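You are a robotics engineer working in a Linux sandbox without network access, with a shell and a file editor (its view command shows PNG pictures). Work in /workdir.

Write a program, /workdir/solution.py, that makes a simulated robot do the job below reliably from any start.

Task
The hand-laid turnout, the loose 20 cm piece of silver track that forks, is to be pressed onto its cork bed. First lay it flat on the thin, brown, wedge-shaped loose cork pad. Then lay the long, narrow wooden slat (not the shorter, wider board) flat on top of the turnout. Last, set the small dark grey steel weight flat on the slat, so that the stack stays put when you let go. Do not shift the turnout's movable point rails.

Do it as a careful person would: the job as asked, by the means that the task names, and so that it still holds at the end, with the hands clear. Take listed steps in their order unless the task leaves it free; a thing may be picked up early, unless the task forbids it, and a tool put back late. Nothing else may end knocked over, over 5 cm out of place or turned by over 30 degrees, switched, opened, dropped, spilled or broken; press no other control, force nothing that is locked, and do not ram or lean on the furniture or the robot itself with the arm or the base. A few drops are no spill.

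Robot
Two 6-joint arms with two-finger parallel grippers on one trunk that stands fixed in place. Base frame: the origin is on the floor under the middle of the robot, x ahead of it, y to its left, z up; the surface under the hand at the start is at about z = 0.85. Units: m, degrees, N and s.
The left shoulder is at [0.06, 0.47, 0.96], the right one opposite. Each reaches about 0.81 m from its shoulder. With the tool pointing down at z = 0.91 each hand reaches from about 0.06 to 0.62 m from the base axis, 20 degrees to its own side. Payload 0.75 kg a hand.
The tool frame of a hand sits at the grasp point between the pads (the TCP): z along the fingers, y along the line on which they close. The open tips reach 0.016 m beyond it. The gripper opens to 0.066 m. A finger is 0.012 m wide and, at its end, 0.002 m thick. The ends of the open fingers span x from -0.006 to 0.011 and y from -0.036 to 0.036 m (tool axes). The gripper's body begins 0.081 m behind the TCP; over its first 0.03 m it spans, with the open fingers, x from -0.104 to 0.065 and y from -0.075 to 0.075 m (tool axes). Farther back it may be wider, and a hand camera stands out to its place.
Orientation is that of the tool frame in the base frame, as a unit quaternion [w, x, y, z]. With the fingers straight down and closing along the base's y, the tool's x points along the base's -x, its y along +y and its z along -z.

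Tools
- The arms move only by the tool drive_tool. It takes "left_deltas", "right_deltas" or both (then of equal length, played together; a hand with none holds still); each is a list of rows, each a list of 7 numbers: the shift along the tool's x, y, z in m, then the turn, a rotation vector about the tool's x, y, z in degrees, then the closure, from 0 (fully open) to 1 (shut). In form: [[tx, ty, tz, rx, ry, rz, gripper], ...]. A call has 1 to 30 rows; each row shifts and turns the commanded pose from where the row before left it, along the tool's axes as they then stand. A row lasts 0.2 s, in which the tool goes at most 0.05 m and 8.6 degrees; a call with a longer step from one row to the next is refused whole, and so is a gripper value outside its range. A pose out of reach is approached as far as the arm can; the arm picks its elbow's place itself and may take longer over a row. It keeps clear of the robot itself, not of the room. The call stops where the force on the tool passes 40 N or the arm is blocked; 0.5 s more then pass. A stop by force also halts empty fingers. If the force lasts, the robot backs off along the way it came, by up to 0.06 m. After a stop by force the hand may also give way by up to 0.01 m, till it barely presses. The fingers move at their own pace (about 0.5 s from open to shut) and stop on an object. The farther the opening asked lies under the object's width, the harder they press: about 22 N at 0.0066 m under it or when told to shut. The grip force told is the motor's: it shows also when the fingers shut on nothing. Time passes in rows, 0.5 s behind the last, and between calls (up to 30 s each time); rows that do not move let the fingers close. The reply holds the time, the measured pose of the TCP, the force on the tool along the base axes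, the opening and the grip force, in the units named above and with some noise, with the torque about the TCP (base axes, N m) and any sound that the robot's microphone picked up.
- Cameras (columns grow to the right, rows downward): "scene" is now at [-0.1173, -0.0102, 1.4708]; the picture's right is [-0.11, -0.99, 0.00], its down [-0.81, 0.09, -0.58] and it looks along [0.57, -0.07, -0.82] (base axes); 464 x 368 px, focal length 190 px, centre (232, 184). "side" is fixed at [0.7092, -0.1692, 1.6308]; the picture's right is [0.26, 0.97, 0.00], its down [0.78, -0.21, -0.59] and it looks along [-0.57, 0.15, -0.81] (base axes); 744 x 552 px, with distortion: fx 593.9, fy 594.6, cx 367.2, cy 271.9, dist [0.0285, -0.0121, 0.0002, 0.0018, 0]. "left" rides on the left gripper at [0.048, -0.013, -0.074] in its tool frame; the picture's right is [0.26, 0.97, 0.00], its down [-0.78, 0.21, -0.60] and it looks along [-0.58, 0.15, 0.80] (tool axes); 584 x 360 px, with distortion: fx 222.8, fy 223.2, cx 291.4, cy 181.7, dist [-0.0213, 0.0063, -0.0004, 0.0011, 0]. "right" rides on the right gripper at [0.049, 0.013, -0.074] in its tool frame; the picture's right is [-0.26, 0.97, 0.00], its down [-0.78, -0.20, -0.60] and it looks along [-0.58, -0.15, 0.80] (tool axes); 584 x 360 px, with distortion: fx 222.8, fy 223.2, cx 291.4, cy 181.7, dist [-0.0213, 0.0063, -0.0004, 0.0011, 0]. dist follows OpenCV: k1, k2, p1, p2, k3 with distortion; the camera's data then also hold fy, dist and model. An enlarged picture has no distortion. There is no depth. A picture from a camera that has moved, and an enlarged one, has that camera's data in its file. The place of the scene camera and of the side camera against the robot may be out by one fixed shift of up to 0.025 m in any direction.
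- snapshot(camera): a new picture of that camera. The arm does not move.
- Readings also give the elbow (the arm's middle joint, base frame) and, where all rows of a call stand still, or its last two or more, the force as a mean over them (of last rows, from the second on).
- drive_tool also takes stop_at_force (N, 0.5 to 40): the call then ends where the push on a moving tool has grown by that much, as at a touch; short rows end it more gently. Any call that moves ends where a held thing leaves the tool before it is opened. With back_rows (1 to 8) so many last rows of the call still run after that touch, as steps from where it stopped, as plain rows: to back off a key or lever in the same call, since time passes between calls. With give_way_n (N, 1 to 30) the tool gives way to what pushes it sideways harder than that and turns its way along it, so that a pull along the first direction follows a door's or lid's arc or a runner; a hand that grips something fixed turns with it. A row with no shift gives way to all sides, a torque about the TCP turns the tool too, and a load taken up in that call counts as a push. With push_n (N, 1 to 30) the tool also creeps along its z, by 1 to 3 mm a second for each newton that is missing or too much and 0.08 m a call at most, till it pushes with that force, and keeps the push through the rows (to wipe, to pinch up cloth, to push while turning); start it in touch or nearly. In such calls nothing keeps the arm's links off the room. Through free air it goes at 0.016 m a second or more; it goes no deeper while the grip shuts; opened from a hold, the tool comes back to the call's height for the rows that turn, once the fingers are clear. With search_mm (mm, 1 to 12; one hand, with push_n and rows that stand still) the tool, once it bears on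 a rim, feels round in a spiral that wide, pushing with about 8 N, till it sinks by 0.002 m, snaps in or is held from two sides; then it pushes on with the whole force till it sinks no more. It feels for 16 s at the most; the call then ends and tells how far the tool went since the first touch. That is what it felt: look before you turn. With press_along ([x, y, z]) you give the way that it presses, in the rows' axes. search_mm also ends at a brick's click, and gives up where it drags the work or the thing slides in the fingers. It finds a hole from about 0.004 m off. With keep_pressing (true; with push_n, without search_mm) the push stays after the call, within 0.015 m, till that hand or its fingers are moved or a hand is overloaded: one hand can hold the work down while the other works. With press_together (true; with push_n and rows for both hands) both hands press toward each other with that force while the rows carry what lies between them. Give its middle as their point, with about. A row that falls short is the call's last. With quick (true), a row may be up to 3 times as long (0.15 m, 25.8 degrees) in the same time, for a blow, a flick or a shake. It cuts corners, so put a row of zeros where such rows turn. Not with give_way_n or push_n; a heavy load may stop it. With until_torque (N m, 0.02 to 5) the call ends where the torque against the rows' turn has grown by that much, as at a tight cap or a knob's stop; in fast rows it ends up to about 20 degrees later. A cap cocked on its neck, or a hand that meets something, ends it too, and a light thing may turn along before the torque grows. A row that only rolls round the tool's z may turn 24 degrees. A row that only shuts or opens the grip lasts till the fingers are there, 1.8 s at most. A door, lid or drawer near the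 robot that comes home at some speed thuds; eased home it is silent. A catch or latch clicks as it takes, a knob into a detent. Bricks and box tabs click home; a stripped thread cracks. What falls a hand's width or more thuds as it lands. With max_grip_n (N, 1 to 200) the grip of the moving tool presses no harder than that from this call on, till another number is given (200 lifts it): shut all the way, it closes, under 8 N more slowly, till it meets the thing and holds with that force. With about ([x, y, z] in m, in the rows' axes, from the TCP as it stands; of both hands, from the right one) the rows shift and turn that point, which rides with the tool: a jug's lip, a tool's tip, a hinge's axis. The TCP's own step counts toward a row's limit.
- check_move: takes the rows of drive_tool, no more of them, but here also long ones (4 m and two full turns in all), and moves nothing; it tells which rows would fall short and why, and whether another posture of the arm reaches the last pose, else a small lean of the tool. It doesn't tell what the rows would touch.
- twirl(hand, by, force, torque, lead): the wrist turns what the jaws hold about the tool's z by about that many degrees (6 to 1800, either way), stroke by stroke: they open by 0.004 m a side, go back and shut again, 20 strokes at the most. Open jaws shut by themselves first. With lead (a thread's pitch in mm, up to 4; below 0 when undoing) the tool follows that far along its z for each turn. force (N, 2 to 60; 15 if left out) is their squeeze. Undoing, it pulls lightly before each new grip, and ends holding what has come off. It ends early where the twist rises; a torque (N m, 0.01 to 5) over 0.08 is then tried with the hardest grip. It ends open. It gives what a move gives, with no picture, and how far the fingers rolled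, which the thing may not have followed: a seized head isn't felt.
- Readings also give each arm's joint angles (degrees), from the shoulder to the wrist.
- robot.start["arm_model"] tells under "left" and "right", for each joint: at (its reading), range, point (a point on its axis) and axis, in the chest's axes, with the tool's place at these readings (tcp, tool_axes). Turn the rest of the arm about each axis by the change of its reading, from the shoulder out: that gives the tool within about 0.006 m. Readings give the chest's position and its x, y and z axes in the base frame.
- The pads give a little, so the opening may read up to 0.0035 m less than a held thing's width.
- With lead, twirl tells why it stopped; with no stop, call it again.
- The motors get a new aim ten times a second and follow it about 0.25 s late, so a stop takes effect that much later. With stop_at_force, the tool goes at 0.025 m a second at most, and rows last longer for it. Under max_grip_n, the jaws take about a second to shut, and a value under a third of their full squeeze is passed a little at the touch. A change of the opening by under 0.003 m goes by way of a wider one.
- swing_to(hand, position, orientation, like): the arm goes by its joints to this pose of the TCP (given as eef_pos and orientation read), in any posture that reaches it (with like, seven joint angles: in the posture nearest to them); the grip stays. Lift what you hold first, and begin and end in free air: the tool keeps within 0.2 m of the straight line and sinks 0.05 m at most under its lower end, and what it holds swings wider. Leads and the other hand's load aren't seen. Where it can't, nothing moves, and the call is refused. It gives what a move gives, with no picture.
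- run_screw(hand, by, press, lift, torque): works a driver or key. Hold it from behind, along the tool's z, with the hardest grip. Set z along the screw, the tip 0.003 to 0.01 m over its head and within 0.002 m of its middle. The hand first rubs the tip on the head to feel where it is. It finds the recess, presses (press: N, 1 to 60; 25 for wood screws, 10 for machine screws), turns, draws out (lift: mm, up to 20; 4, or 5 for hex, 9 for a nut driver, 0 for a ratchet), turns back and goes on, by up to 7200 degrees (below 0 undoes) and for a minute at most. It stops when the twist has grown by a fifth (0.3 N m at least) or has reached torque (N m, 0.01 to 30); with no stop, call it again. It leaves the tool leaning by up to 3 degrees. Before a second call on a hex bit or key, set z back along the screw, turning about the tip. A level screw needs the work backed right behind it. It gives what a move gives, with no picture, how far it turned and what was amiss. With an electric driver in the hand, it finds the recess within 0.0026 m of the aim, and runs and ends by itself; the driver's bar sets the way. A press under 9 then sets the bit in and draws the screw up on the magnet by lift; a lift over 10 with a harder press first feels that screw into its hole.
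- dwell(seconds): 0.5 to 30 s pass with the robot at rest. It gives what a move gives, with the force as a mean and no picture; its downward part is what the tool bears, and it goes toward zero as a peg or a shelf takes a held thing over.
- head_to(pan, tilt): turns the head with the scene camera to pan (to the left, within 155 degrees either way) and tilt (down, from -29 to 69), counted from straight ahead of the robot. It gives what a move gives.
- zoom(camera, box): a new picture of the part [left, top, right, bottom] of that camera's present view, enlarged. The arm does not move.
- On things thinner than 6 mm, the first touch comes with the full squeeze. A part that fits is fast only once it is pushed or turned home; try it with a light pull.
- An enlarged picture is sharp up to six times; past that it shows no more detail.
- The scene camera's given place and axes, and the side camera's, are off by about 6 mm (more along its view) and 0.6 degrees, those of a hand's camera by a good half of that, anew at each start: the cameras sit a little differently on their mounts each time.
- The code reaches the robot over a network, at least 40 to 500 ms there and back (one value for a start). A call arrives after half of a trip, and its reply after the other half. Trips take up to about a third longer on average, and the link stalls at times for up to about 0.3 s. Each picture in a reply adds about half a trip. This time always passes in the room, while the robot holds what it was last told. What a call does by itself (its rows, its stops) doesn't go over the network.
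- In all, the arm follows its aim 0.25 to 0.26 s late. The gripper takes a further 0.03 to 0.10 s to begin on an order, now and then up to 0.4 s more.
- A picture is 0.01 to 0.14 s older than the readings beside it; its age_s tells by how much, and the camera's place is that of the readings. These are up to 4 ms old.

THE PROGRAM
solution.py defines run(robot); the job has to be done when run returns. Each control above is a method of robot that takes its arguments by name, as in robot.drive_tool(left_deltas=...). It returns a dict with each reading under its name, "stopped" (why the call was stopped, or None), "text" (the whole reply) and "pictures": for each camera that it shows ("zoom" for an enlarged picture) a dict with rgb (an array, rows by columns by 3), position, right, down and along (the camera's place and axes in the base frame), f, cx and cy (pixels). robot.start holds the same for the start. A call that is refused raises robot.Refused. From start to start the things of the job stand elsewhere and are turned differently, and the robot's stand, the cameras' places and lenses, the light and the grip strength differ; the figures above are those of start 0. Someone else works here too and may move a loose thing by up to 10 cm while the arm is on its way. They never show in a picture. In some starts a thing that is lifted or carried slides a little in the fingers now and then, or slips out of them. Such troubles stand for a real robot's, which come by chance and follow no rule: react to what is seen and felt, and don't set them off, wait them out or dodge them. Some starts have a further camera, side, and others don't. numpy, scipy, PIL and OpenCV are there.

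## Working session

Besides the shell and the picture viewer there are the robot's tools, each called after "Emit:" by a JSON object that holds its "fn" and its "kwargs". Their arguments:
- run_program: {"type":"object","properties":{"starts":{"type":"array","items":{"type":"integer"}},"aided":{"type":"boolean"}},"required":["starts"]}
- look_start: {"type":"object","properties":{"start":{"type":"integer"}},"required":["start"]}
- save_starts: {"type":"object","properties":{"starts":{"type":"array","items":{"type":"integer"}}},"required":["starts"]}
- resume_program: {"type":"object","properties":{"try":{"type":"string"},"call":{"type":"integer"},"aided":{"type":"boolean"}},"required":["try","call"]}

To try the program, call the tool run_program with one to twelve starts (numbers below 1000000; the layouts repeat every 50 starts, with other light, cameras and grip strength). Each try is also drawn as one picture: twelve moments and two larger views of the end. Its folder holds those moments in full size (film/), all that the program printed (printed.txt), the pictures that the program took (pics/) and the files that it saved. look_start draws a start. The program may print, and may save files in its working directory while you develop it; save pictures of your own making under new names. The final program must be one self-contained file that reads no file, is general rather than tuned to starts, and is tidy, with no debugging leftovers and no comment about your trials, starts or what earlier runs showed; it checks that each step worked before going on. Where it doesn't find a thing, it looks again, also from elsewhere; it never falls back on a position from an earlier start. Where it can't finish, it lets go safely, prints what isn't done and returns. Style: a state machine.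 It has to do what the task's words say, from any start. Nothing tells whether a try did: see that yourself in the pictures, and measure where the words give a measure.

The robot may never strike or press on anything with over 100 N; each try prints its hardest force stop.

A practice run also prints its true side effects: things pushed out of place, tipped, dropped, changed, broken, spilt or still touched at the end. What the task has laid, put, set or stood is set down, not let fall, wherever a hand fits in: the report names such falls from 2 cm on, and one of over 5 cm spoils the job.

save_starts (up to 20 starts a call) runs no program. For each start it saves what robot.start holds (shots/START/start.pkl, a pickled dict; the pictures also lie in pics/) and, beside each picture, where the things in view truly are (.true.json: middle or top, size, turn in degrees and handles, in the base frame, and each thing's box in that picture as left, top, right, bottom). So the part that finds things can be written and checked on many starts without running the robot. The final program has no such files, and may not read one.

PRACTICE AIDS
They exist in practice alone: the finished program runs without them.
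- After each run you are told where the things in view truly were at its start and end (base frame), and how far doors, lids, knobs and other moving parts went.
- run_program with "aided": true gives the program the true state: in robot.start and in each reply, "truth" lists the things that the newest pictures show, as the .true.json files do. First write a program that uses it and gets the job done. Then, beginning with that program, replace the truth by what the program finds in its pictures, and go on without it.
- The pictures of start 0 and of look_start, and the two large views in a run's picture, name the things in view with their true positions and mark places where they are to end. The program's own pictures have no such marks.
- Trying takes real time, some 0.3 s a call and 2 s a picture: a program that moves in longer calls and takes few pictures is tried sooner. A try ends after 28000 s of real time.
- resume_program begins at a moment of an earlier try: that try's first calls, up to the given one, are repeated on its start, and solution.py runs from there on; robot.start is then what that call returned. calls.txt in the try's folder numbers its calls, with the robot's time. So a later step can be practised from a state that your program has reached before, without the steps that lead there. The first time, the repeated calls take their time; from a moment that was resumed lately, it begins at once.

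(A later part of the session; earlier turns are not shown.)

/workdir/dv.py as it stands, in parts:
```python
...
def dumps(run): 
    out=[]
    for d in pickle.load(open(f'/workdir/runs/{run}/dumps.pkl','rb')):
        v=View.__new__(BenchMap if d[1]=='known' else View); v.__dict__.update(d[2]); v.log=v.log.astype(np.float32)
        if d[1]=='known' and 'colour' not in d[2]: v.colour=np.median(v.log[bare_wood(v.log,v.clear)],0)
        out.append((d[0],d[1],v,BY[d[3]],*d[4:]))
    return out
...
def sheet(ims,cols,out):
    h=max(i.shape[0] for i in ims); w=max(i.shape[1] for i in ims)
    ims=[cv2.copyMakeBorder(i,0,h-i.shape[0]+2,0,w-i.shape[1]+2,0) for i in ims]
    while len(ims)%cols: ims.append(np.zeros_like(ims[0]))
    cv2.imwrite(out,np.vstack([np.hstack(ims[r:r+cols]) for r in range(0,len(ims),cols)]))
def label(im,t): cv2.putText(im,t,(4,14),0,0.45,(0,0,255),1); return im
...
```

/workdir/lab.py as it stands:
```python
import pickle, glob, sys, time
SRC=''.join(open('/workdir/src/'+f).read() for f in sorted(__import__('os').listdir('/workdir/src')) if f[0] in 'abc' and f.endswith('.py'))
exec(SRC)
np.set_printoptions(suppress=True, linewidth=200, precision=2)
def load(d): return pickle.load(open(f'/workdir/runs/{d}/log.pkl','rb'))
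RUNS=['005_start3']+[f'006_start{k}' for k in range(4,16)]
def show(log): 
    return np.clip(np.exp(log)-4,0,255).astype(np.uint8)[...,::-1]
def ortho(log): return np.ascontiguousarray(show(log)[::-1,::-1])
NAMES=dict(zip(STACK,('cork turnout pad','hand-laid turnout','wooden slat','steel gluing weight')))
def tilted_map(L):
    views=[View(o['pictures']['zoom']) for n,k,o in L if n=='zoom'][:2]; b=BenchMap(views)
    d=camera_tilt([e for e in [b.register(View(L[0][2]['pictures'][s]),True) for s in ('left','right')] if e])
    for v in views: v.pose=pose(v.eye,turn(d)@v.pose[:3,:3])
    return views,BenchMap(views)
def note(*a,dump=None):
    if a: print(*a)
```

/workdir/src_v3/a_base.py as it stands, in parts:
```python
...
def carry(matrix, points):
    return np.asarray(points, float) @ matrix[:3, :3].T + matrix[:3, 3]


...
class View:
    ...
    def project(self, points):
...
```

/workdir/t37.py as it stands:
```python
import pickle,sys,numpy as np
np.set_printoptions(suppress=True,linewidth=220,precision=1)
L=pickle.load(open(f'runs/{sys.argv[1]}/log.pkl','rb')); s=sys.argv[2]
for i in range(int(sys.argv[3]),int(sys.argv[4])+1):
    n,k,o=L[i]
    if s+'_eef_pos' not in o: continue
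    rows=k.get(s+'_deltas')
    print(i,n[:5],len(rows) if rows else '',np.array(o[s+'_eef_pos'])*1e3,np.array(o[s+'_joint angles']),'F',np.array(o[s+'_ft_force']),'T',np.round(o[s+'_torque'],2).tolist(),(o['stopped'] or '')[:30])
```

Emit:
{"fn": "run_program", "kwargs": {"starts": [3,13], "aided": true}}

```text
start 3: the program ran to its end; ended at 405 s after 202 calls; force stops 2, the hardest at 40 N; side effects: none; picture: runs/014_start3/film.png
truly, at the start (base frame, m): hand-laid turnout middle [0.309, 0.04, 0.851], turned -90.0 degrees; cork turnout pad middle [0.302, -0.117, 0.851], turned 75.0 degrees; wooden slat middle [0.477, 0.077, 0.852], turned 104.0 degrees; steel gluing weight middle [0.215, 0.106, 0.86], turned 127.0 degrees; point blades middle [0.276, 0.048, 0.852], turned to 0.0 degrees (shut 0.0, open 1.0); throw bar middle [0.223, 0.052, 0.851], slid to 0.0 (shut 0.0, open 0.002); basswood tie board middle [0.472, -0.28, 0.851], turned -90.0 degrees; dried glue flake middle [0.576, -0.016, 0.85], turned -90.0 degrees; needle file middle [0.579, 0.012, 0.851], turned -55.0 degrees; glue spreader middle [0.56, 0.18, 0.852], turned -90.0 degrees; scrap of sandpaper middle [0.57, 0.126, 0.852]; sanding block middle [0.485, 0.375, 0.865], turned -86.0 degrees; black plastic chip middle [0.677, 0.002, 0.851], turned -90.0 degrees; white styrene chip middle [0.662, 0.047, 0.851], turned -90.0 degrees; yellow foam shim middle [0.671, 0.059, 0.851], turned -90.0 degrees; track cleaning block middle [0.565, 0.38, 0.859], turned -82.0 degrees
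truly, at the end (base frame, m): hand-laid turnout middle [0.349, 0.043, 0.851], turned -93.0 degrees; cork turnout pad middle [0.302, -0.117, 0.851], turned 75.0 degrees; wooden slat middle [0.477, 0.077, 0.852], turned 104.0 degrees; steel gluing weight middle [0.215, 0.106, 0.86], turned 127.0 degrees; point blades middle [0.316, 0.053, 0.852], turned to 0.0 degrees (shut 0.0, open 1.0); throw bar middle [0.264, 0.059, 0.851], slid to 0.0 (shut 0.0, open 0.002); needle file middle [0.579, 0.012, 0.851], turned -55.0 degrees; scrap of sandpaper middle [0.57, 0.126, 0.852]; dried glue flake middle [0.576, -0.016, 0.85], turned -90.0 degrees; glue spreader middle [0.56, 0.18, 0.852], turned -90.0 degrees; sanding block middle [0.485, 0.375, 0.865], turned -86.0 degrees; white styrene chip middle [0.662, 0.047, 0.851], turned -90.0 degrees; yellow foam shim middle [0.671, 0.059, 0.851], turned -90.0 degrees; black plastic chip middle [0.677, 0.002, 0.851], turned -90.0 degrees; basswood tie board middle [0.472, -0.28, 0.851], turned -90.0 degrees; nippers handle middle [0.674, 0.22, 0.857], turned to -0.0 degrees (shut 0.0, open 56.0)
truly, parts that move: point blades turns from 0 (shut) to 1 (open) degrees: 0 at the start, 0 to 0 on the way, 0 at the end; throw bar slides from 0 (shut) to 2 (open) mm: 0 at the start, 0 to 0 on the way, 0 at the end; nippers handle turns from 0 (shut) to 56 (open) degrees: -0 at the start, -0 to -0 on the way, -0 at the end
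-37 -16 FAILED right arm: stopped in row 2 (right hand): the force on the tool passed its limit at 40 N (
off -37 pitch -8 F 29.8 | ext 34 | ext 51 | ext 51 | ext 52 | [4. 1. 0. 1. 0.]
off -37 pitch 4 F 32.9 | ext 4 | ext 3 | ext 7 | ext 8 | [1. 2. 0. 0. 0.]
off -37 pitch 0 F 30.2 | ext 5 | ext 6 | ext 16 | ext 16 | [ 2. -1.  0.  0.  0.]
off -30 pitch 0 F 30.7 | ext 19 | ext 18 | ext 20 | ext 20 | [12.  1.  0. -1.  0.]
off -30 pitch 12 F 29.4 | ext 35 | ext 52 | ext 52 | ext 53 | [ 4.  0.  5.  0. 10.]
off -22 pitch 0 F 33.0 | ext 5 | ext 5 | ext 12 | ext 11 | [15. -2.  7. -3.  9.]
Traceback (most recent call last):
  File "solution.py", line 1230, in run
    Job(robot).run()
    ~~~~~~~~~~~~~~^^
  File "solution.py", line 1209, in run
    self.let_go()
    ~~~~~~~~~~~^^
  File "solution.py", line 1114, in let_go
    arm.set_opening(self.grip.width + 0.012)
    ~~~~~~~~~~~~~~~^^^^^^^^^^^^^^^^^^^^^^^^^
  File "solution.py", line 747, in set_opening
    self._drive([self.aim], max_grip_n=limit)
    ~~~~~~~~~~~^^^^^^^^^^^^^^^^^^^^^^^^^^^^^^
  File "solution.py", line 643, in _drive
    raise Trouble(f"{self.side} arm: {reply['stopped']}")
<run_path>.Trouble: right arm: stopped in row 1 (right hand): the force on the tool passed its limit at 40 N (the readings are from after the stop); the commanded pose is now the measured one

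start 13: the program ran to its end; ended at 507 s after 250 calls; force stops 0; side effects: none; picture: runs/014_start13/film.png
truly, at the start (base frame, m): hand-laid turnout middle [0.359, -0.01, 0.851], turned -90.0 degrees; cork turnout pad middle [0.371, -0.11, 0.851], turned 36.0 degrees; wooden slat middle [0.504, 0.13, 0.852], turned 124.0 degrees; steel gluing weight middle [0.369, 0.118, 0.86], turned 108.0 degrees; point blades middle [0.326, -0.002, 0.852], turned to 0.0 degrees (shut 0.0, open 1.0); throw bar middle [0.273, 0.002, 0.851], slid to 0.0 (shut 0.0, open 0.002); tie stub middle [0.585, 0.124, 0.851], turned -40.0 degrees; sanding block middle [0.535, 0.325, 0.865], turned -86.0 degrees; glue spreader middle [0.61, 0.13, 0.852], turned -90.0 degrees; scrap of sandpaper middle [0.62, 0.076, 0.852]; needle file middle [0.629, -0.038, 0.851], turned -55.0 degrees; track cleaning block middle [0.615, 0.33, 0.859], turned -82.0 degrees; dried glue flake middle [0.626, -0.066, 0.85], turned -90.0 degrees; basswood tie board middle [0.522, -0.33, 0.851], turned -90.0 degrees; nippers handle middle [0.724, 0.17, 0.857], turned to -0.0 degrees (shut 0.0, open 56.0); white styrene chip middle [0.712, -0.003, 0.851], turned -90.0 degrees
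truly, at the end (base frame, m): hand-laid turnout middle [0.377, -0.023, 0.851], turned -91.0 degrees; cork turnout pad middle [0.371, -0.117, 0.851], turned 32.0 degrees; wooden slat middle [0.504, 0.13, 0.852], turned 124.0 degrees; steel gluing weight middle [0.369, 0.118, 0.86], turned 108.0 degrees; tie stain jar lid middle [0.39, -0.56, 0.895], turned -90.0 degrees; art brush middle [0.39, -0.485, 0.855], turned -2.0 degrees; tie stain jar middle [0.39, -0.56, 0.874], turned -90.0 degrees; teaspoon middle [0.29, -0.6, 0.857], turned -85.0 degrees; basswood tie board middle [0.522, -0.33, 0.851], turned -90.0 degrees; sanding block middle [0.535, 0.325, 0.865], turned -86.0 degrees; tumbler middle [0.49, -0.6, 0.896], turned -90.0 degrees; paper cup middle [0.39, -0.69, 0.906], turned -90.0 degrees; pencil middle [0.515, 0.55, 0.854], turned -87.0 degrees; spool of solder middle [0.598, 0.43, 0.866], turned -90.0 degrees; track cleaning block middle [0.615, 0.33, 0.859], turned -82.0 degrees; sponge middle [0.59, -0.53, 0.866]
truly, parts that move: point blades turns from 0 (shut) to 1 (open) degrees: 0 at the start, 0 to 1.3 on the way, 1.3 at the end; throw bar slides from 0 (shut) to 2 (open) mm: 0 at the start, 0 to 2 on the way, 2 at the end; nippers handle turns from 0 (shut) to 56 (open) degrees: -0 at the start, -0 to -0 on the way, -0 at the end
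off -37 pitch -16 F 19.9 | ext 33 | ext 49 | ext 56 | ext 56 | [ 3. -1.  0.  0.  0.]
off -37 pitch -8 F 22.0 | ext 33 | ext 47 | ext 46 | ext 47 | [3. 1. 0. 1. 0.]
off -37 pitch 4 F 18.6 | ext 15 | ext 15 | ext 17 | ext 17 | [2. 1. 0. 0. 0.]
off -37 pitch 0 F 19.2 | ext 16 | ext 15 | ext 16 | ext 16 | [1. 0. 0. 0. 0.]
off -30 pitch 0 F 19.5 | ext 15 | ext 16 | ext 17 | ext 17 | [ 6. -1.  0. -1.  0.]
off -30 pitch 12 F 19.2 | ext 36 | ext 53 | ext 49 | ext 49 | [ 3. -1.  0. -1.  0.]
off -22 pitch 0 F 22.1 | ext 14 | ext 14 | ext 14 | ext 14 | [ 9. -3.  1. -1.  0.]
off -37 pitch -24 F 18.8 | ext 5 | ext 7 | ext 7 | ext 7 | [1. 0. 0. 0. 0.]
```

```bash
cd /workdir && python3 tr.py 014_start13 0 999 look,down,settle,rub,pinch,find,confirm | grep -n "BLADES\|grasped\|P(" | cut -c1-200; echo; python3 tr.py 014_start3 8 24 look,find,confirm | cut -c1-220;  python3 t37.py 014_start3 right 8 22; python3 tr.py 014_start3 188 204 look,find,confirm | cut -c1-220;  python3 t37.py 014_start3 right 192 202
```

```text
1:0 start   << T(359, -10, 851, -90.0, 90, 3) P(371, -110, 851, 36.0, 0, 3) S(504, 130, 852, 124.0, 0, 4) W(369, 118, 860, 108.0, 0, 20) BLADES0.0 BAR0.0
4:22 drive  squeeze 18.6 19.6 ; grasped [ 0.27 -1.03 0.99] [-0.04 0.11 -0.26]
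13:55 drive  squeeze 18.6 22.4 ; grasped [-0.17 -0.45 0.98] [-0.18 -0.07 0.18]
25:84 drive  squeeze 18.5 18.9 ; grasped [0.06 0.49 0.09] [-0.11 -0.06 0.45]
39:118 drive  squeeze 18.7 18.6 ; grasped [-0.02 0.31 0.49] [ 0.15 -0.08 0.18]  << T(367, -8, 851, -89.0, 90, 3)
52:151 drive  squeeze 18.3 19.6 ; grasped [ 1.39 -0.91 0.88] [ 0.15 0.15 -0.17]
64:179 drive  squeeze 18.7 20.1 ; grasped [0.3 0.83 0.65] [ 0.35 -0.07 -0.07]  << T(374, -9, 851, -91.0, 90, 3)
75:204 drive  squeeze 18.6 21.7 ; grasped [-0.92 0.55 0.56] [-0.02 -0.08 -0.11]  << T(387, -13, 851, -93.0, 90, 3)
86:238 drive  squeeze 18.6 19.2 ; grasped [-0.69 1.58 0.69] [0.39 0.18 0.14]  << T(385, -12, 851, -92.0, 90, 3)
89:242 drive   << T(372, -30, 853, -92.0, 90, 7) P(371, -117, 851, 32.0, 0, 3) BLADES1.2 BAR0.0019
95:249 drive   << T(377, -23, 851, -91.0, 90, 3) BLADES1.3 BAR0.002

12 snaps  settle [ -0.59 -1.82 -26.79] [-1.23 0.66 0.18]
13 drive  settle [ 0.44 -0.11 -7.53] [-0.18 -0.16 0.32]
14 drive  down 5.0 [ 0.14 -1.54 1.99] [-0.44 0.17 0.11]
15 drive  rub 0.1 -0.0
16 drive  down 0.2 [ 0.64 -1.42 1.11] [-0. 0.16 -0.1 ]
17 drive  rub 4.5 1.3
18 drive  pinch 7 19.0 7.7  << T(310, 39, 851, -90.0, 90, 3)
19 drive  squeeze 18.5 30.3 ; grasped [ 0.94 -1.42 1. ] [ 0.11 0.05 -0.12]
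20 drive   << T(310, 37, 858, -90.0, 86, 18)
21 snaps   << T(311, 36, 856, -90.0, 88, 13)
22 drive   << T(311, 36, 866, -90.0, 81, 36)
23 drive   << T(312, 36, 867, -90.0, 81, 37)
24 dwell   << T(312, 38, 867, -90.0, 80, 36)
9 drive 12 [263.7  23.6 945.9] [63.  46.1  0.  41.2 12.4 99.9 64.6] F [-14.8 -30.5  -7.7] T [0.23, -0.25, -0.02] 
11 drive 8 [278.3  51.8 887.7] [62.9 56.8  0.  31.8 12.6 97.  64.2] F [ 9.1 18.6  4.1] T [-0.36, 0.13, 0.03] 
13 drive 7 [277.3  49.9 868.4] [62.8 58.   0.  33.3 12.8 95.7 63.8] F [3.3 8.3 6.1] T [-0.37, 0.09, 0.02] 
14 drive 3 [277.9  48.2 862.9] [62.8 58.6  0.  33.2 12.5 95.8 63.5] F [-16.4 -29.7  -2.3] T [0.32, -0.08, -0.1] 
15 drive 1 [278.   48.3 862.8] [62.8 58.6  0.  33.3 12.5 95.7 63.5] F [0.5 2.2 3.5] T [-0.27, 0.28, 0.03] 
16 drive 3 [278.4  48.3 862. ] [62.7 58.1  0.  34.4 12.7 94.9 63.3] F [11.  18.6 12. ] T [-0.47, 0.11, 0.05] 
17 drive 1 [278.5  47.5 862.1] [62.7 58.   0.  34.5 12.6 94.9 63.4] F [11.5 20.2 13.7] T [-0.29, 0.27, 0.1] 
18 drive 1 [278.8  48.3 861.9] [62.7 57.8  0.  34.9 12.6 94.4 63.2] F [14.6 28.  14.1] T [-0.48, 0.19, 0.1] 
19 drive 1 [278.7  48.3 861.9] [62.7 57.8  0.  34.9 12.6 94.4 63.2] F [-4.9 -8.7  5.1] T [0.22, -0.23, -0.04] 
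20 drive 5 [278.7  46.9 871.1] [62.7 59.   0.  30.8 12.5 98.3 64. ] F [5.6 9.3 3.5] T [-0.21, 0.24, 0.1] 
22 drive 2 [279.2  45.9 882.6] [ 62.7  59.2   0.   28.3  12.3 100.8  64.6] F [-16.6 -30.6  -4.3] T [0.34, -0.17, -0.02] 
188 drive  down 6.0 [-0.12 -0. 6.68] [ 0.07 -0.2 0.24]
189 drive  down 4.0 [-0.03 -0.69 3.87] [-0.27 -0.07 0.24]
190 drive  down 2.5 [-0.35 -1.19 0.66] [-0.61 -0.06 0.34]
191 drive  rub 2.1 1.2
192 drive  pinch 7 19.2 5.0  << T(349, 43, 851, -92.0, 90, 3)
193 drive  squeeze 18.2 33.3 ; grasped [ 0.36 -0.29 0.56] [-0.27 -0.19 0.22]
194 drive   << T(348, 42, 867, -92.0, 90, 5)
195 snaps   << T(349, 42, 868, -92.0, 90, 5)
196 drive   << T(348, 41, 879, -92.0, 90, 5)
197 drive   << T(350, 42, 882, -92.0, 88, 12)
198 dwell   << T(349, 43, 882, -92.0, 88, 11)
199 drive  settle [ 1.02 -0.4 -11.6 ] [ 0.44 -0.05 -0.29]  << T(348, 43, 861, -92.0, 87, 13)
200 drive  settle [-0.02 -0.63 -8.62] [-0.23 0.19 0.22]  << T(349, 43, 858, -92.0, 87, 12)
201 drive  down 5.7 [0.12 0.53 8.82] [ 0.23 -0.19 -0.22] ; landed [0.17 0.52 8.88] [ 0.23 -0.19 -0.22]  << T(349, 43, 858, -93.0, 87, 12)
202 drive Traceback (most recent call last): STOP stopped in row 1 (right hand): the force << T(349, 43, 851, -93.0, 90, 3)
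192 drive 1 [314.3  54.3 863.7] [64.9 56.6  0.  35.8 -2.2 87.7 67.4] F [1.8 0.1 4.3] T [-0.17, 0.16, 0.03] 
193 drive 1 [314.3  54.4 863.7] [64.9 56.6  0.  35.8 -2.2 87.7 67.4] F [1.2 0.  4.2] T [-0.05, 0.12, 0.05] 
194 drive 5 [313.5  53.5 879.6] [64.9 56.7  0.  32.5 -2.1 91.4 67.4] F [-11.2 -24.1  -5.7] T [0.28, -0.23, -0.01] 
196 drive 2 [313.2  53.5 891. ] [64.9 56.8  0.  30.2 -2.1 93.6 67.4] F [-13.2 -26.4  -6.7] T [0.3, -0.29, -0.05] 
197 drive 6 [314.7  54.1 895.7] [64.8 57.6  0.  27.7 -2.  95.2 67.2] F [-14.2 -31.6  -4. ] T [0.29, -0.11, 0.07] 
198 dwell  [314.1  55.2 896.1] [64.9 57.8  0.  27.2 -2.  95.3 67.2] F [ -7.4 -16.4  -1.3] T [0.17, -0.06, 0.06] 
199 drive 3 [313.2  54.8 874.8] [64.9 57.1  0.  32.5 -1.8 90.8 67.3] F [15.8 36.7  0.9] T [-0.36, 0.05, 0.01] 
200 drive 3 [314.2  55.  871.8] [64.8 56.2  0.  34.8 -1.8 88.7 67.6] F [16.  34.8  0.7] T [-0.37, 0.1, 0.02] 
201 drive 3 [314.3  54.9 872. ] [64.8 56.2  0.  34.9 -1.8 88.7 67.6] F [14.2 32.9 -0.6] T [-0.38, 0.04, 0.02] 
202 drive 1 [313.8  55.1 871.1] [64.7 56.1  0.  35.3 -1.5 88.3 67.6] F [1.5 3.3 1.3] T [-0.07, -0.1, 0.02] stopped in row 1 (right hand):
```

```bash
cd /workdir && python3 tr.py 014_start13 230 250 look,find,confirm | cut -c1-220; python3 t37.py 014_start13 right 236 250;  python3 - <<'E'
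import pickle
L=pickle.load(open('/workdir/runs/014_start13/log.pkl','rb'))
for i in range(238,246): print(i,L[i][0],L[i][2].get('t'),L[i][2].get('right_gripper_width'),L[i][2].get('right_grasp_force'),L[i][2].get('stopped'),[l for l in L[i][2].get('text','').split('\n') if 'sound' in l or 'heard' in l])
E
```

```text
230 drive  rub 0.0 0.2
231 drive  down -0.2 [0.41 0.48 0.89] [ 0.05 -0.06 0.21]
232 drive  rub 0.8 0.8
233 drive  down -1.2 [0.5 0.59 0.79] [ 0.23 -0.06 -0.06]
234 drive  rub 0.2 -0.1
235 drive  down -2.2 [1. 0.78 0.88] [ 0.36 -0.18 0.03]
236 drive  rub 0.9 -0.0
237 drive  pinch 7 19.0 6.2  << T(386, -13, 851, -92.0, 90, 3)
238 drive  squeeze 18.6 19.2 ; grasped [-0.69 1.58 0.69] [0.39 0.18 0.14]  << T(385, -12, 851, -92.0, 90, 3)
239 drive   << T(379, -20, 852, -92.0, 90, 5)
241 drive   << T(371, -29, 853, -91.0, 90, 7)
242 drive   << T(372, -30, 853, -92.0, 90, 7) P(371, -117, 851, 32.0, 0, 3) BLADES1.2 BAR0.0019
243 dwell   << T(371, -30, 853, -92.0, 90, 7)
244 drive  settle [ -1.08 -1.36 -16.6 ] [-0.71 0.62 -0.16]  << T(387, -15, 858, -92.0, 86, 17)
245 drive  settle [ 0.19 0.2 -7.73] [ 0.24 -0.12 -0.01]  << T(385, -17, 852, -92.0, 90, 4)
246 drive  down 5.2 [-0.69 0.82 7.68] [ 0.43 -0.13 -0.14]  << T(386, -16, 852, -92.0, 90, 3)
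247 drive  down 3.4 [0.48 2.44 7.73] [ 0.84 -0.26 0.13] ; landed [0.56 2.73 7.82] [ 0.84 -0.26 0.13]  << T(387, -14, 851, -92.0, 90, 3)
249 drive   << T(377, -23, 851, -91.0, 90, 3) BLADES1.3 BAR0.002
236 drive 1 [357.2  -2.9 864.5] [ 50.7  64.5   0.   23.3  19.9 105.5  55. ] F [-15.6 -20.9   4.7] T [0.08, -0.26, -0.05] 
237 drive 1 [356.5  -2.3 864.5] [ 50.8  64.2   0.   23.8  19.8 105.2  54.8] F [-5.8 -7.9  6.6] T [-0.37, 0.17, 0.13] 
238 drive 1 [355.7  -1.2 864.5] [ 50.9  64.3   0.   23.7  20.2 105.2  54.8] F [-10.9 -12.2   6.2] T [-0.07, -0.08, 0.02] 
239 drive 5 [349.4  -8.4 864.5] [ 50.8  67.7   0.   17.5  21.2 111.5  57.3] F [11.2 12.9  5. ] T [-0.23, 0.16, 0.07] 
241 drive 2 [341.9 -16.8 865. ] [ 50.8  68.7   0.   16.3  22.  115.4  58.7] F [ 5.5  5.5 11.5] T [0.15, -0.14, -0.06] 
242 drive 6 [340.7 -18.3 864.7] [ 50.7  66.4   0.   21.1  21.9 113.2  57.9] F [-10.8 -14.8  12. ] T [0.23, -0.14, -0.06] 
243 dwell  [340.3 -17.7 864.9] [ 50.8  66.9   0.   20.1  22.1 113.7  58.1] F [-6.4 -8.2 12.3] T [0.21, -0.09, -0.03] 
244 drive 3 [354.6  -3.9 873.5] [ 50.9  64.9   0.   20.8  20.3 108.1  56. ] F [11.8 12.6 -3.8] T [-0.03, 0.17, 0.01] 
245 drive 4 [353.1  -5.7 864.6] [ 50.9  65.3   0.   21.9  20.3 107.8  56. ] F [ 8.  10.   8.6] T [-0.21, 0.11, 0.07] 
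246 drive 3 [352.7  -4.6 864.6] [ 50.9  64.    0.   24.3  20.3 106.   55.4] F [18.5 22.8  1.9] T [-0.21, 0.26, 0.07] 
247 drive 4 [353.8  -3.  864.6] [ 50.9  64.9   0.   22.6  20.5 106.5  55.5] F [14.4 16.4 10.8] T [-0.22, 0.17, 0.1] 
248 drive 1 [353.9  -4.4 864.6] [ 50.8  65.3   0.   21.8  20.3 107.3  55.4] F [-15.2 -20.5   3.9] T [0.27, -0.13, -0.04] 
249 drive 10 [331.2 -33.  953.1] [ 50.9  47.7   0.   39.1  20.1 107.9  55.6] F [21. 25.  3.] T [0.0, 0.15, -0.02] 
250 swing  [ 262.1 -367.8 1115.9] [ 26.7 -23.3   0.  102.4   0.2 102.1  26.5] F [8.8 6.1 8.8] T [-0.06, 0.31, 0.0] 
238 drive_tool 478.1 0.0186 19.2 None []
239 drive_tool 480.0 0.0186 18.8 None []
240 snapshot None None None None []
241 drive_tool 483.1 0.0186 19.3 None []
242 drive_tool 485.3 0.0186 19.3 None []
243 dwell 494.2 0.0186 19.3 None []
244 drive_tool 495.7 0.0186 19.6 None []
245 drive_tool 497.4 0.0186 19.1 None []
```

```bash
cd /workdir && python3 tr.py 013_start1 40 150 look,down,settle,rub,pinch,squeeze | cut -c1-250 | grep -v "^[0-9]* drive   <<" | head -50; grep "confirm slat" runs/013_start1/trace.txt; grep -h "confirm" runs/013_start*/trace.txt | awk '{print $4, $(NF-2), $NF}' | sort | awk '{a[$1]=a[$1]" "$2"/"$3} END{for(k in a) print k, a[k]}'
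```

```text
40 snaps  confirm slat [0.53 0.98 0.05] score 0.85 share 0.78
42 snaps  confirm slat [0.53 0.98 0.05] score 0.85 share 0.76
43 drive grasp
51 drive  grasped [-0.95 -0.23 0.59] [ 0.09 0.05 -0.25]
53 snaps transport ; travel 34
57 drive set_down  << S(318, 17, 857, -105.0, 0, 5)
58 drive TROUBLE left arm: stopped in row 1 (left hand): the held thing left the tool; the commanded pose is now the measured one ;recover ;let_go STOP stopped in row 1 (left hand): the held t << S(315, 17, 852, -105.0, 0, 4)
61 swing survey
63 zoom  find weight (([437.01, 75.73, 850. ]), (9.7)) 0.91 ; find slat (([313.47, 15.47, 850. ]), (75.3)) 0.86 ; find turnout (([451.4 , -92.25, 853. ]), (160.0)) 0.75 ; find cork pad None 0.66 ;decide ;PLAN slat right offset 0.0 flip 0 pitch 0 seat
65 snaps  confirm slat [-0.53 0.98 -0.05] score 0.90 share 0.74
67 snaps  confirm slat [-0. 0.98 -0.05] score 0.91 share 0.73
72 drive grasp
83 drive  grasped [-2.23 -0.26 0.12] [-0.26 0.23 0.11]
85 snaps transport ; travel 20  << S(314, 17, 863, -105.0, 1, 6)
87 snaps  confirm turnout [-0.15 0.68 0.34] score 0.82 share 0.21 ; travel 20
92 drive set_down  << S(456, -93, 862, 159.0, 0, 5)
96 drive  landed [0.37 1.09 1.39] [ 0.23 -0.17 -0.23] ;let_go  << T(458, -84, 854, 73.0, 90, 3) P(454, -93, 851, 156.0, 0, 3) S(457, -91, 857, 159.0, 0, 5)
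99 swing survey
101 zoom  find weight (([437.01, 75.73, 850. ]), (9.7)) 0.90 ; find slat (([461.05, -92.89, 850. ]), (160.1)) 0.83 ; find turnout None 0.66 ; find cork pad None 0.66 ;decide ;PLAN weight left offset 0.0 flip 0 pitch 0 spot [0.32 0.02 0.85] 0 cost 12.
103 snaps  confirm weight [ 0.52 -0. 0. ] score 0.91 share 1.00
105 snaps  confirm weight [ 0.52 -0.07 0.34] score 0.89 share 1.00
106 drive grasp
116 drive  grasped [ 0.75 1.26 -2.68] [ 0.17 -0.12 0.2 ]
118 snaps transport ; travel 13  << W(440, 78, 868, 10.0, 1, 21)
121 snaps set_down
122 drive  landed [-0.64 0.08 9.51] [-0. 0.06 0.26] ;let_go  << W(318, 17, 869, 0.0, 0, 20)
125 swing survey
127 zoom  find weight (([313.83, 15.07, 850. ]), (0.3)) 0.92 ; find slat (([461.05, -92.89, 850. ]), (160.1)) 0.83 ; find turnout None 0.66 ; find cork pad None 0.66 ;decide ;PLAN weight right offset 0.0 flip 0 pitch 0 seat [ 0.46 -0.09 0.86] -20 cos
129 snaps  confirm weight [0.52 0.45 0.17] score 0.91 share 1.00
131 snaps  confirm weight [0.45 0.38 0.34] score 0.89 share 1.00
133 drive grasp
144 drive  grasped [ 0.13 0.07 -1.46] [ 0.17 0.16 -0.16]
146 snaps transport ; travel 23  << W(316, 16, 871, 0.0, 0, 20)
148 snaps  confirm slat [0.98 0. 0. ] score 0.53 share 0.12 ;TROUBLE the slat is not where it was ;recover ;transport ; travel 23
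 40  86.8    confirm slat [0.53 0.98 0.05] score 0.85 share 0.78
 42  90.8    confirm slat [0.53 0.98 0.05] score 0.85 share 0.76
 65 131.8    confirm slat [-0.53  0.98 -0.05] score 0.90 share 0.74
 67 135.9    confirm slat [-0.    0.98 -0.05] score 0.91 share 0.73
148 264.7    confirm slat [0.98 0.   0.  ] score 0.53 share 0.12
183 324.0    confirm slat [0.75 0.   0.  ] score 0.51 share 0.12
214 375.9    confirm slat [-0.97  0.    0.  ] score 0.51 share 0.12
247 433.3    confirm slat [0.15 0.6  0.77] score 0.51 share 0.12
277 485.2    confirm slat [0.98 0.   0.  ] score 0.53 share 0.12
309 539.8    confirm slat [-1.12  0.    0.  ] score 0.53 share 0.12
340 593.9    confirm slat [0.98 0.   0.  ] score 0.53 share 0.12
374 650.1    confirm slat [-0.97  0.    0.  ] score 0.53 share 0.12
slat  0.40/0.77 0.51/0.12 0.51/0.12 0.51/0.12 0.53/0.12 0.53/0.12 0.53/0.12 0.53/0.12 0.53/0.12 0.58/0.78 0.67/0.15 0.70/0.17 0.79/0.46 0.83/0.75 0.84/0.74 0.85/0.76 0.85/0.77 0.85/0.78 0.85/0.81 0.85/0.84 0.86/0.74 0.86/0.75 0.86/0.77 0.86/0.78 0.86/0.81 0.86/0.84 0.86/0.84 0.86/0.84 0.86/0.84 0.86/0.84 0.87/0.26 0.87/0.42 0.87/0.72 0.87/0.72 0.87/0.76 0.87/0.76 0.87/0.77 0.87/0.78 0.87/0.78 0.87/0.83 0.87/0.83 0.88/0.19 0.88/0.73 0.88/0.73 0.88/0.74 0.88/0.74 0.88/0.76 0.88/0.76 0.88/0.76 0.88/0.76 0.88/0.76 0.88/0.78 0.89/0.41 0.89/0.46 0.89/0.73 0.89/0.74 0.89/0.75 0.89/0.75 0.89/0.76 0.89/0.76 0.89/0.76 0.89/0.76 0.89/0.76 0.89/0.77 0.89/0.78 0.90/0.25 0.90/0.74 0.90/0.74 0.90/0.74 0.90/0.74 0.90/0.74 0.90/0.74 0.90/0.77 0.90/0.80 0.90/0.82 0.90/0.83 0.91/0.42 0.91/0.70 0.91/0.70 0.91/0.73 0.91/0.74 0.92/0.69 0.92/0.77 0.93/0.80
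weight  0.83/0.82 0.87/1.00 0.87/1.00 0.87/1.00 0.88/1.00 0.88/1.00 0.88/1.00 0.88/1.00 0.88/1.00 0.88/1.00 0.88/1.00 0.89/1.00 0.89/1.00 0.89/1.00 0.89/1.00 0.89/1.00 0.89/1.00 0.89/1.00 0.89/1.00 0.89/1.00 0.89/1.00 0.89/1.00 0.90/0.82 0.90/1.00 0.90/1.00 0.90/1.00 0.90/1.00 0.90/1.00 0.90/1.00 0.90/1.00 0.90/1.00 0.90/1.00 0.90/1.00 0.90/1.00 0.91/1.00 0.91/1.00 0.91/1.00 0.91/1.00 0.91/1.00 0.91/1.00 0.91/1.00 0.91/1.00 0.91/1.00 0.91/1.00 0.91/1.00 0.91/1.00 0.91/1.00 0.91/1.00 0.91/1.00 0.91/1.00 0.91/1.00 0.92/1.00 0.92/1.00 0.92/1.00
cork  0.36/0.28 0.88/0.32 0.89/0.19 0.89/0.30 0.89/0.34 0.90/0.25 0.90/0.36 0.91/0.22 0.92/0.37 0.93/0.24 0.93/0.38 0.94/0.48 0.95/0.47
turnout  -0.03/0.99 0.01/0.53 0.03/1.00 0.61/0.64 0.61/0.64 0.62/0.65 0.63/0.59 0.64/0.64 0.65/0.64 0.65/0.64 0.65/0.65 0.74/0.62 0.76/0.50 0.77/0.29 0.77/0.56 0.78/0.24 0.79/0.59 0.82/0.21 0.82/0.30 0.82/0.49 0.84/0.24 0.84/0.54 0.84/0.78 0.84/1.00 0.85/0.52 0.85/0.52 0.85/0.54 0.85/0.61 0.85/1.00 0.85/1.00 0.85/1.00 0.86/0.24 0.86/0.54 0.86/1.00 0.86/1.00 0.86/1.00 0.86/1.00 0.87/0.49 0.87/0.98 0.87/0.99 0.87/1.00 0.87/1.00 0.87/1.00 0.87/1.00 0.87/1.00 0.87/1.00 0.87/1.00 0.87/1.00 0.88/0.51 0.88/0.52 0.88/0.97 0.88/1.00 0.89/0.70 0.89/0.70 0.89/0.90
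```

```bash
cd /workdir && cat > t42.py <<'E'
from dv import *
ims=[]
for a in sys.argv[1:]:
    run,call=a.split(':')
    for d in dumps(run):
        if d[0]==int(call) and d[1]=='confirm':
            v,shape,place=d[2:5]; im=show(v.log).copy(); im[~v.clear]=im[~v.clear]//2+np.uint8([60,0,60])
            for p in v.project(carry(place@shape.face,np.stack([shape.rim.real,shape.rim.imag,0*shape.rim.real],-1))): cv2.circle(im,(int(p[0]),int(p[1])),1,(0,255,0),-1)
            ims.append(label(im,a+' '+shape.name))
sheet(ims,2,'v/a.png')
E
grep -n "confirm" runs/013_start*/trace.txt | awk '$(NF)<0.3 || $(NF-2)<0.66' | cut -c1-130; python3 t42.py 013_start1:148 013_start1:87 013_start4:81 013_start4:47
```

```text
runs/013_start1/trace.txt:113: 87 164.7    confirm turnout [-0.15  0.68  0.34] score 0.82 share 0.21
runs/013_start1/trace.txt:193:148 264.7    confirm slat [0.98 0.   0.  ] score 0.53 share 0.12
runs/013_start1/trace.txt:241:183 324.0    confirm slat [0.75 0.   0.  ] score 0.51 share 0.12
runs/013_start1/trace.txt:285:214 375.9    confirm slat [-0.97  0.    0.  ] score 0.51 share 0.12
runs/013_start1/trace.txt:331:247 433.3    confirm slat [0.15 0.6  0.77] score 0.51 share 0.12
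runs/013_start1/trace.txt:374:277 485.2    confirm slat [0.98 0.   0.  ] score 0.53 share 0.12
runs/013_start1/trace.txt:419:309 539.8    confirm slat [-1.12  0.    0.  ] score 0.53 share 0.12
runs/013_start1/trace.txt:463:340 593.9    confirm slat [0.98 0.   0.  ] score 0.53 share 0.12
runs/013_start1/trace.txt:509:374 650.1    confirm slat [-0.97  0.    0.  ] score 0.53 share 0.12
runs/013_start10/trace.txt:36: 28  49.4    confirm cork pad [ 3.75 -2.17  1.52] score 0.36 share 0.28
runs/013_start10/trace.txt:110: 80 130.4    confirm cork pad [0.45 1.13 0.43] score 0.90 share 0.25
runs/013_start10/trace.txt:131: 95 157.6    confirm slat [-4.5   3.83 -0.26] score 0.40 share 0.77
runs/013_start10/trace.txt:221:161 271.5    confirm slat [-2.25  2.7  -1.38] score 0.58 share 0.78
runs/013_start10/trace.txt:238:174 286.8    confirm turnout [0.52 1.2  3.05] score 0.77 share 0.29
runs/013_start10/trace.txt:320:237 381.0    confirm slat [-0.15 -0.98  0.82] score 0.88 share 0.19
runs/013_start11/trace.txt:16: 12  27.6    confirm turnout [ 6.9   1.95 -2.07] score 0.03 share 1.00
runs/013_start11/trace.txt:48: 34  65.4    confirm cork pad [-1.12  0.75  0.72] score 0.91 share 0.22
runs/013_start11/trace.txt:133:100 172.2    confirm turnout [-6.37 -1.87  1.44] score 0.86 share 0.24
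runs/013_start11/trace.txt:217:165 274.1    confirm slat [ 1.05 -0.    0.  ] score 0.70 share 0.17
runs/013_start13/trace.txt:33: 25  51.1    confirm cork pad [-0.3  -0.15 -0.07] score 0.93 share 0.24
runs/013_start13/trace.txt:196:150 278.5    confirm slat [-0.9   0.    0.46] score 0.90 share 0.25
runs/013_start4/trace.txt:107: 81 144.1    confirm turnout [4.73 1.2  0.08] score 0.63 share 0.59
runs/013_start4/trace.txt:158:121 218.3    confirm turnout [ 5.03  1.73 -0.04] score 0.64 share 0.64
runs/013_start4/trace.txt:208:160 285.5    confirm turnout [5.03 1.58 0.13] score 0.62 share 0.65
runs/013_start4/trace.txt:255:195 350.9    confirm turnout [5.03 1.43 0.25] score 0.65 share 0.64
runs/013_start4/trace.txt:301:229 412.2    confirm turnout [5.1  1.5  0.17] score 0.65 share 0.64
runs/013_start4/trace.txt:351:267 480.4    confirm turnout [5.1  1.57 0.17] score 0.61 share 0.64
runs/013_start4/trace.txt:401:305 549.9    confirm turnout [5.7  1.57 0.08] score 0.65 share 0.65
runs/013_start4/trace.txt:453:345 619.2    confirm turnout [4.72 1.65 0.08] score 0.61 share 0.64
runs/013_start5/trace.txt:33: 25  49.1    confirm cork pad [ 0.    0.15 -0.36] score 0.89 share 0.19
runs/013_start5/trace.txt:118: 91 161.8    confirm turnout [-2.48 -1.05  1.48] score 0.78 share 0.24
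runs/013_start5/trace.txt:156:119 209.6    confirm slat [-0.82  0.    0.  ] score 0.87 share 0.26
runs/013_start7/trace.txt:110: 83 156.7    confirm turnout [2.32 0.15 1.02] score 0.84 share 0.24
runs/013_start7/trace.txt:191:145 260.6    confirm slat [-0.82  0.    0.  ] score 0.67 share 0.15
runs/013_start8/trace.txt:16: 12  32.9    confirm turnout [ 1.28  3.   -2.5 ] score 0.01 share 0.53
runs/013_start9/trace.txt:16: 12  28.9    confirm turnout [ 2.1  -5.17 -1.1 ] score -0.03 share 0.99
```

View /workdir/v/a.png

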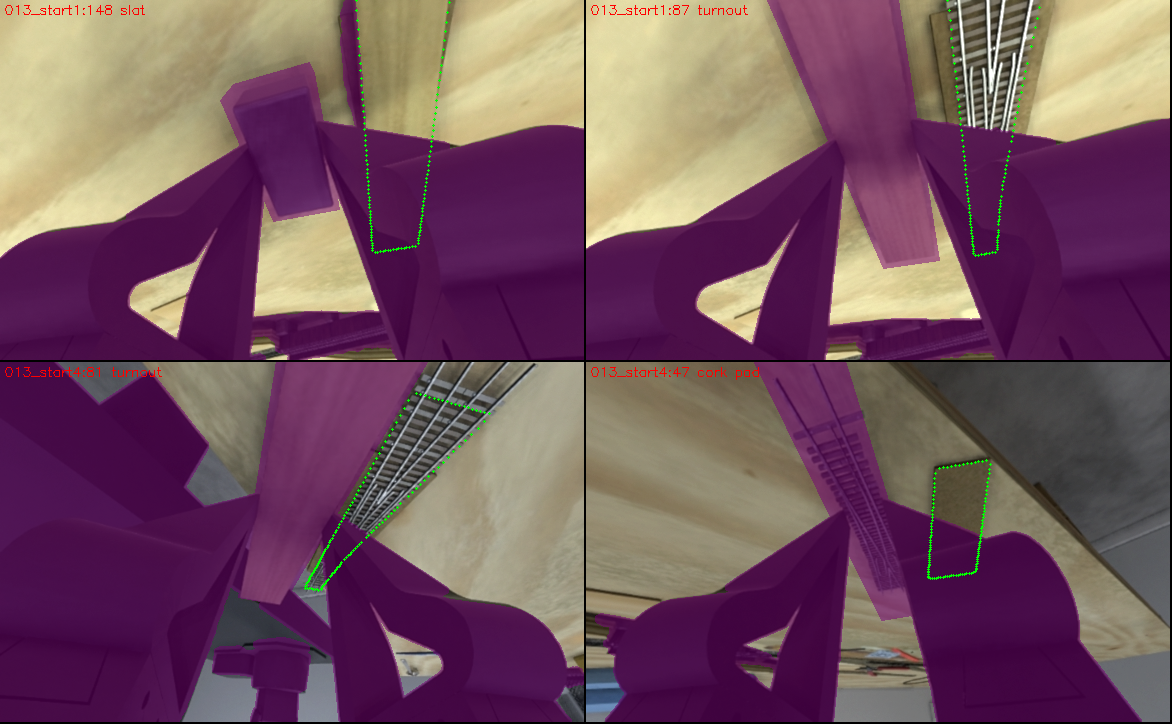

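```bash
cd /workdir && for d in runs/00[789]_start* runs/011_start*; do echo $d; grep -h "lift" $d/printed.txt | sed -E 's/z \[[^]]*\]//' | awk -F'|' '{s=$1; for(i=2;i<=NF;i++) if($i~/full|lift/) s=s"|"$i; print s}' | cut -c1-120; done 2>/dev/null | head -70
```

```text
runs/007_start0
runs/007_start2
runs/007_start5
runs/007_start6
runs/008_start2
g7 25 0 z 0.6 0.6 open 18.8 18.8 F 7.3 close [65.  -5.   0.  -2.   0.   0.2  0.2] lift [ 0. -1. 24.  0. 15.  0.  0.] dow
stage 10 0 z 9.1 9.1 open 18.8 18.8 F 0.1 close [0. 0. 0. 0. 0. 0. 0.] lift [0. 0. 0. 0. 0. 0. 0.] down [0. 0. 0. 0. 0. 
g7 -30 0 z 0.7 0.7 open 26.4 11.0 F 4.6 close [0. 0. 0. 0. 0. 0. 0.] lift [-1. -2.  0.  2.  0.  0.  0.] down [1. 1. 0. 0
full 10 0 z 1.1 1.1 open 21.8 21.8 F 33.6 close [16.  -3.   1.  -1.   2.  -0.4 -0.7] lift [ 0.  0. 27.  0.  0. -0. -0.] 
full -30 0 z 0.7 0.7 open 18.3 18.3 F 32.9 close [ 6.  -2.   1.  -2.   0.   1.2  1.8] lift [ 0.  0. 27.  0.  1.  0.  0.]
runs/008_start5
g4 10 0 z 0.2 0.2 open 37.1 24.8 F 3.2 close [ 0.  0.  0. -1.  0.  0.  0.] lift [ 0. -1.  0.  0.  0.  0.  0.] down [20. 
runs/008_start52
g12 10 0 z -0.2 -0.2 open 19.0 18.9 F 9.1 close [47. -6.  0. -2.  0.  0.  0.] lift [-1. -1. 30.  0. 11.  0.  0.] down [ 
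stage 10 0 z -0.6 -0.6 open 19.9 19.9 F 7.4 close [41.  -2.   1.   0.   0.   1.2  1.8] lift [ 0.  0. 31.  0.  0.  0.  0.
g7 10 0.7 z -0.1 -0.1 open 35.4 10.4 F 5.9 close [0. 0. 0. 0. 0. 0. 0.] lift [0. 0. 0. 0. 0. 0. 0.] down [ 1.  2.  0. -1
g7 -30 0 z 0.7 0.7 open 0.0 0.0 F 16.9 close [0. 0. 0. 0. 0. 0. 0.] lift [0. 0. 0. 0. 0. 0. 0.] down [0.  0.  0.  0.  0.
full -30 0 z 5.3 5.3 open 0.0 0.0 F 25.3 close [0. 0. 0. 0. 0. 0. 0.] lift [0. 0. 0. 0. 0. 0. 0.] down [0. 0. 0. 0. 0. 0
runs/008_start55
g7 25 0 z -0.3 -0.3 open 21.4 18.8 F 4.1 close [ 57.  -22.    0.    3.    0.    0.3   0.4] lift [-3. -5. 19. -4. 12.  0.
g4 10 0 z -0.9 -0.9 open 37.5 23.7 F 3.5 close [0. 0. 0. 0. 0. 0. 0.] lift [0. 0. 0. 0. 0. 0. 0.] down [1. 1. 0. 0. 0. 0
g7 10 0 z -0.2 -0.2 open 19.4 19.1 F 7.7 close [ 39.  -17.    0.   -1.    0.   -0.8  -1.2] lift [ 0.  0. 29.  0.  9.  0.
g12 10 0 z 0.1 0.1 open 19.1 18.7 F 9.6 close [ 40. -19.   0.  -2.   0.   0.   0.] lift [ 0.  1. 27.  1. 11.  0.  0.] do
g7 -30 0 z 3.6 3.6 open 0.0 0.0 F 0.0 close [0. 0. 0. 0. 0. 0. 0.] lift [0. 0. 0. 0. 0. 0. 0.] down [0. 0. 0. 0. 0. 0. 0
full 10 0 z -0.0 -0.0 open 20.9 20.9 F 32.7 close [20.  -9.   2.   0.   2.   0.2  0.2] lift [ 0.  0. 35.  0.  0.  0.  0.
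full -30 0 z -0.2 -0.2 open 18.4 18.4 F 33.0 close [ 4.  -4.   1.  -1.   0.  -0.4 -0.5] lift [ 0.  0. 35.  0.  1.  0.  0
runs/009_start105
g3 -62  | full 17.3/33 x+2 y-1 yaw-2 BAR+0.1 | lift 17.3/33 x+1 y-1 z+26 ext+11 
g3 -50  | full 17.7/33 | lift 17.6/33 z+28 ext+11 
g3 -35  | full 11.8/33 | lift 10.3/33 x+18 y-3 z+30 yaw-1 ext+6 
full -50  | full 17.6/33 y+1 yaw-1 BAR+0.1 | lift 17.6/33 z+27 ext+11 
g7 -50  | full 17.4/32 | lift 17.4/32 x+1 z+26 ext+11 
stage -50  | full 17.8/24 | lift 17.8/25 x+1 z+28 ext+12 
g3 10  | full 19.7/34 x+29 y-6 z+3 yaw-1 ext+3 BAR-0.2 | lift 19.7/33 x+1 z+29 ext-1 
full 60  | full 28.9/33 x+15 y-1 z+2 ext+1 BAR+1.2 | lift 28.9/33 z+27 
runs/009_start2
g3 -35  | full 18.7/33 x+1 y-4 yaw-2 BAR-0.2 | lift 18.7/32 x-1 y-3 z+32 ext+1 
g7 -50  | full 17.6/33 y-3 yaw-2 BAR-0.3 | lift 17.5/33 x-3 y-1 z+21 ext+12 
stage -50  | full 17.7/25 | lift 17.6/25 x-1 z+27 ext+12 
g3 10  | full 0.3/0 | lift 0.1/0 
runs/009_start52
full -50  | full 17.4/32 y-2 z+1 yaw-1 ext+1 | lift 17.4/32 x+1 y+1 z+30 
stage -50  | full 17.8/32 | lift 17.8/32 z+30 ext+10 
g3 -62  | full 16.8/32 | lift 16.8/32 y+1 z+23 ext+20 
g3 -35  | full 18.4/32 | lift 18.4/33 y+2 z+28 
g3 10  | full 18.3/29 yaw-1 ext-1 | lift 18.3/30 y+1 z+30 ext+1 
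full 60  | full 31.1/32 x-1 y+1 z+1 yaw+1 ext+1 | lift 31.7/32 x+1 y-1 z+17 ext+36 
runs/009_start55
g7 -50  | full 17.7/33 | lift 17.7/33 x+1 z+26 ext+10 
stage -50  | full 18.1/25 | lift 18.0/24 x-1 y-1 z+27 ext+11 
g3 -50  | full 17.8/27 | lift 17.8/27 y-1 z+21 ext+11 
g3 -35  | full 18.6/32 | lift 18.6/31 y-1 z+29 
full -50  | full 18.1/33 z+1 yaw-1 BAR+0.4 | lift 18.1/33 z+31 ext+3 
g3 10  | full 10.2/33 y-1 | lift 10.2/33 y+1 z+28 ext+6 
full 60  | full 0.0/24 x+11 y-1 yaw+1 BAR-0.2 | lift 0.0/24 
runs/011_start105
runs/011_start2
```

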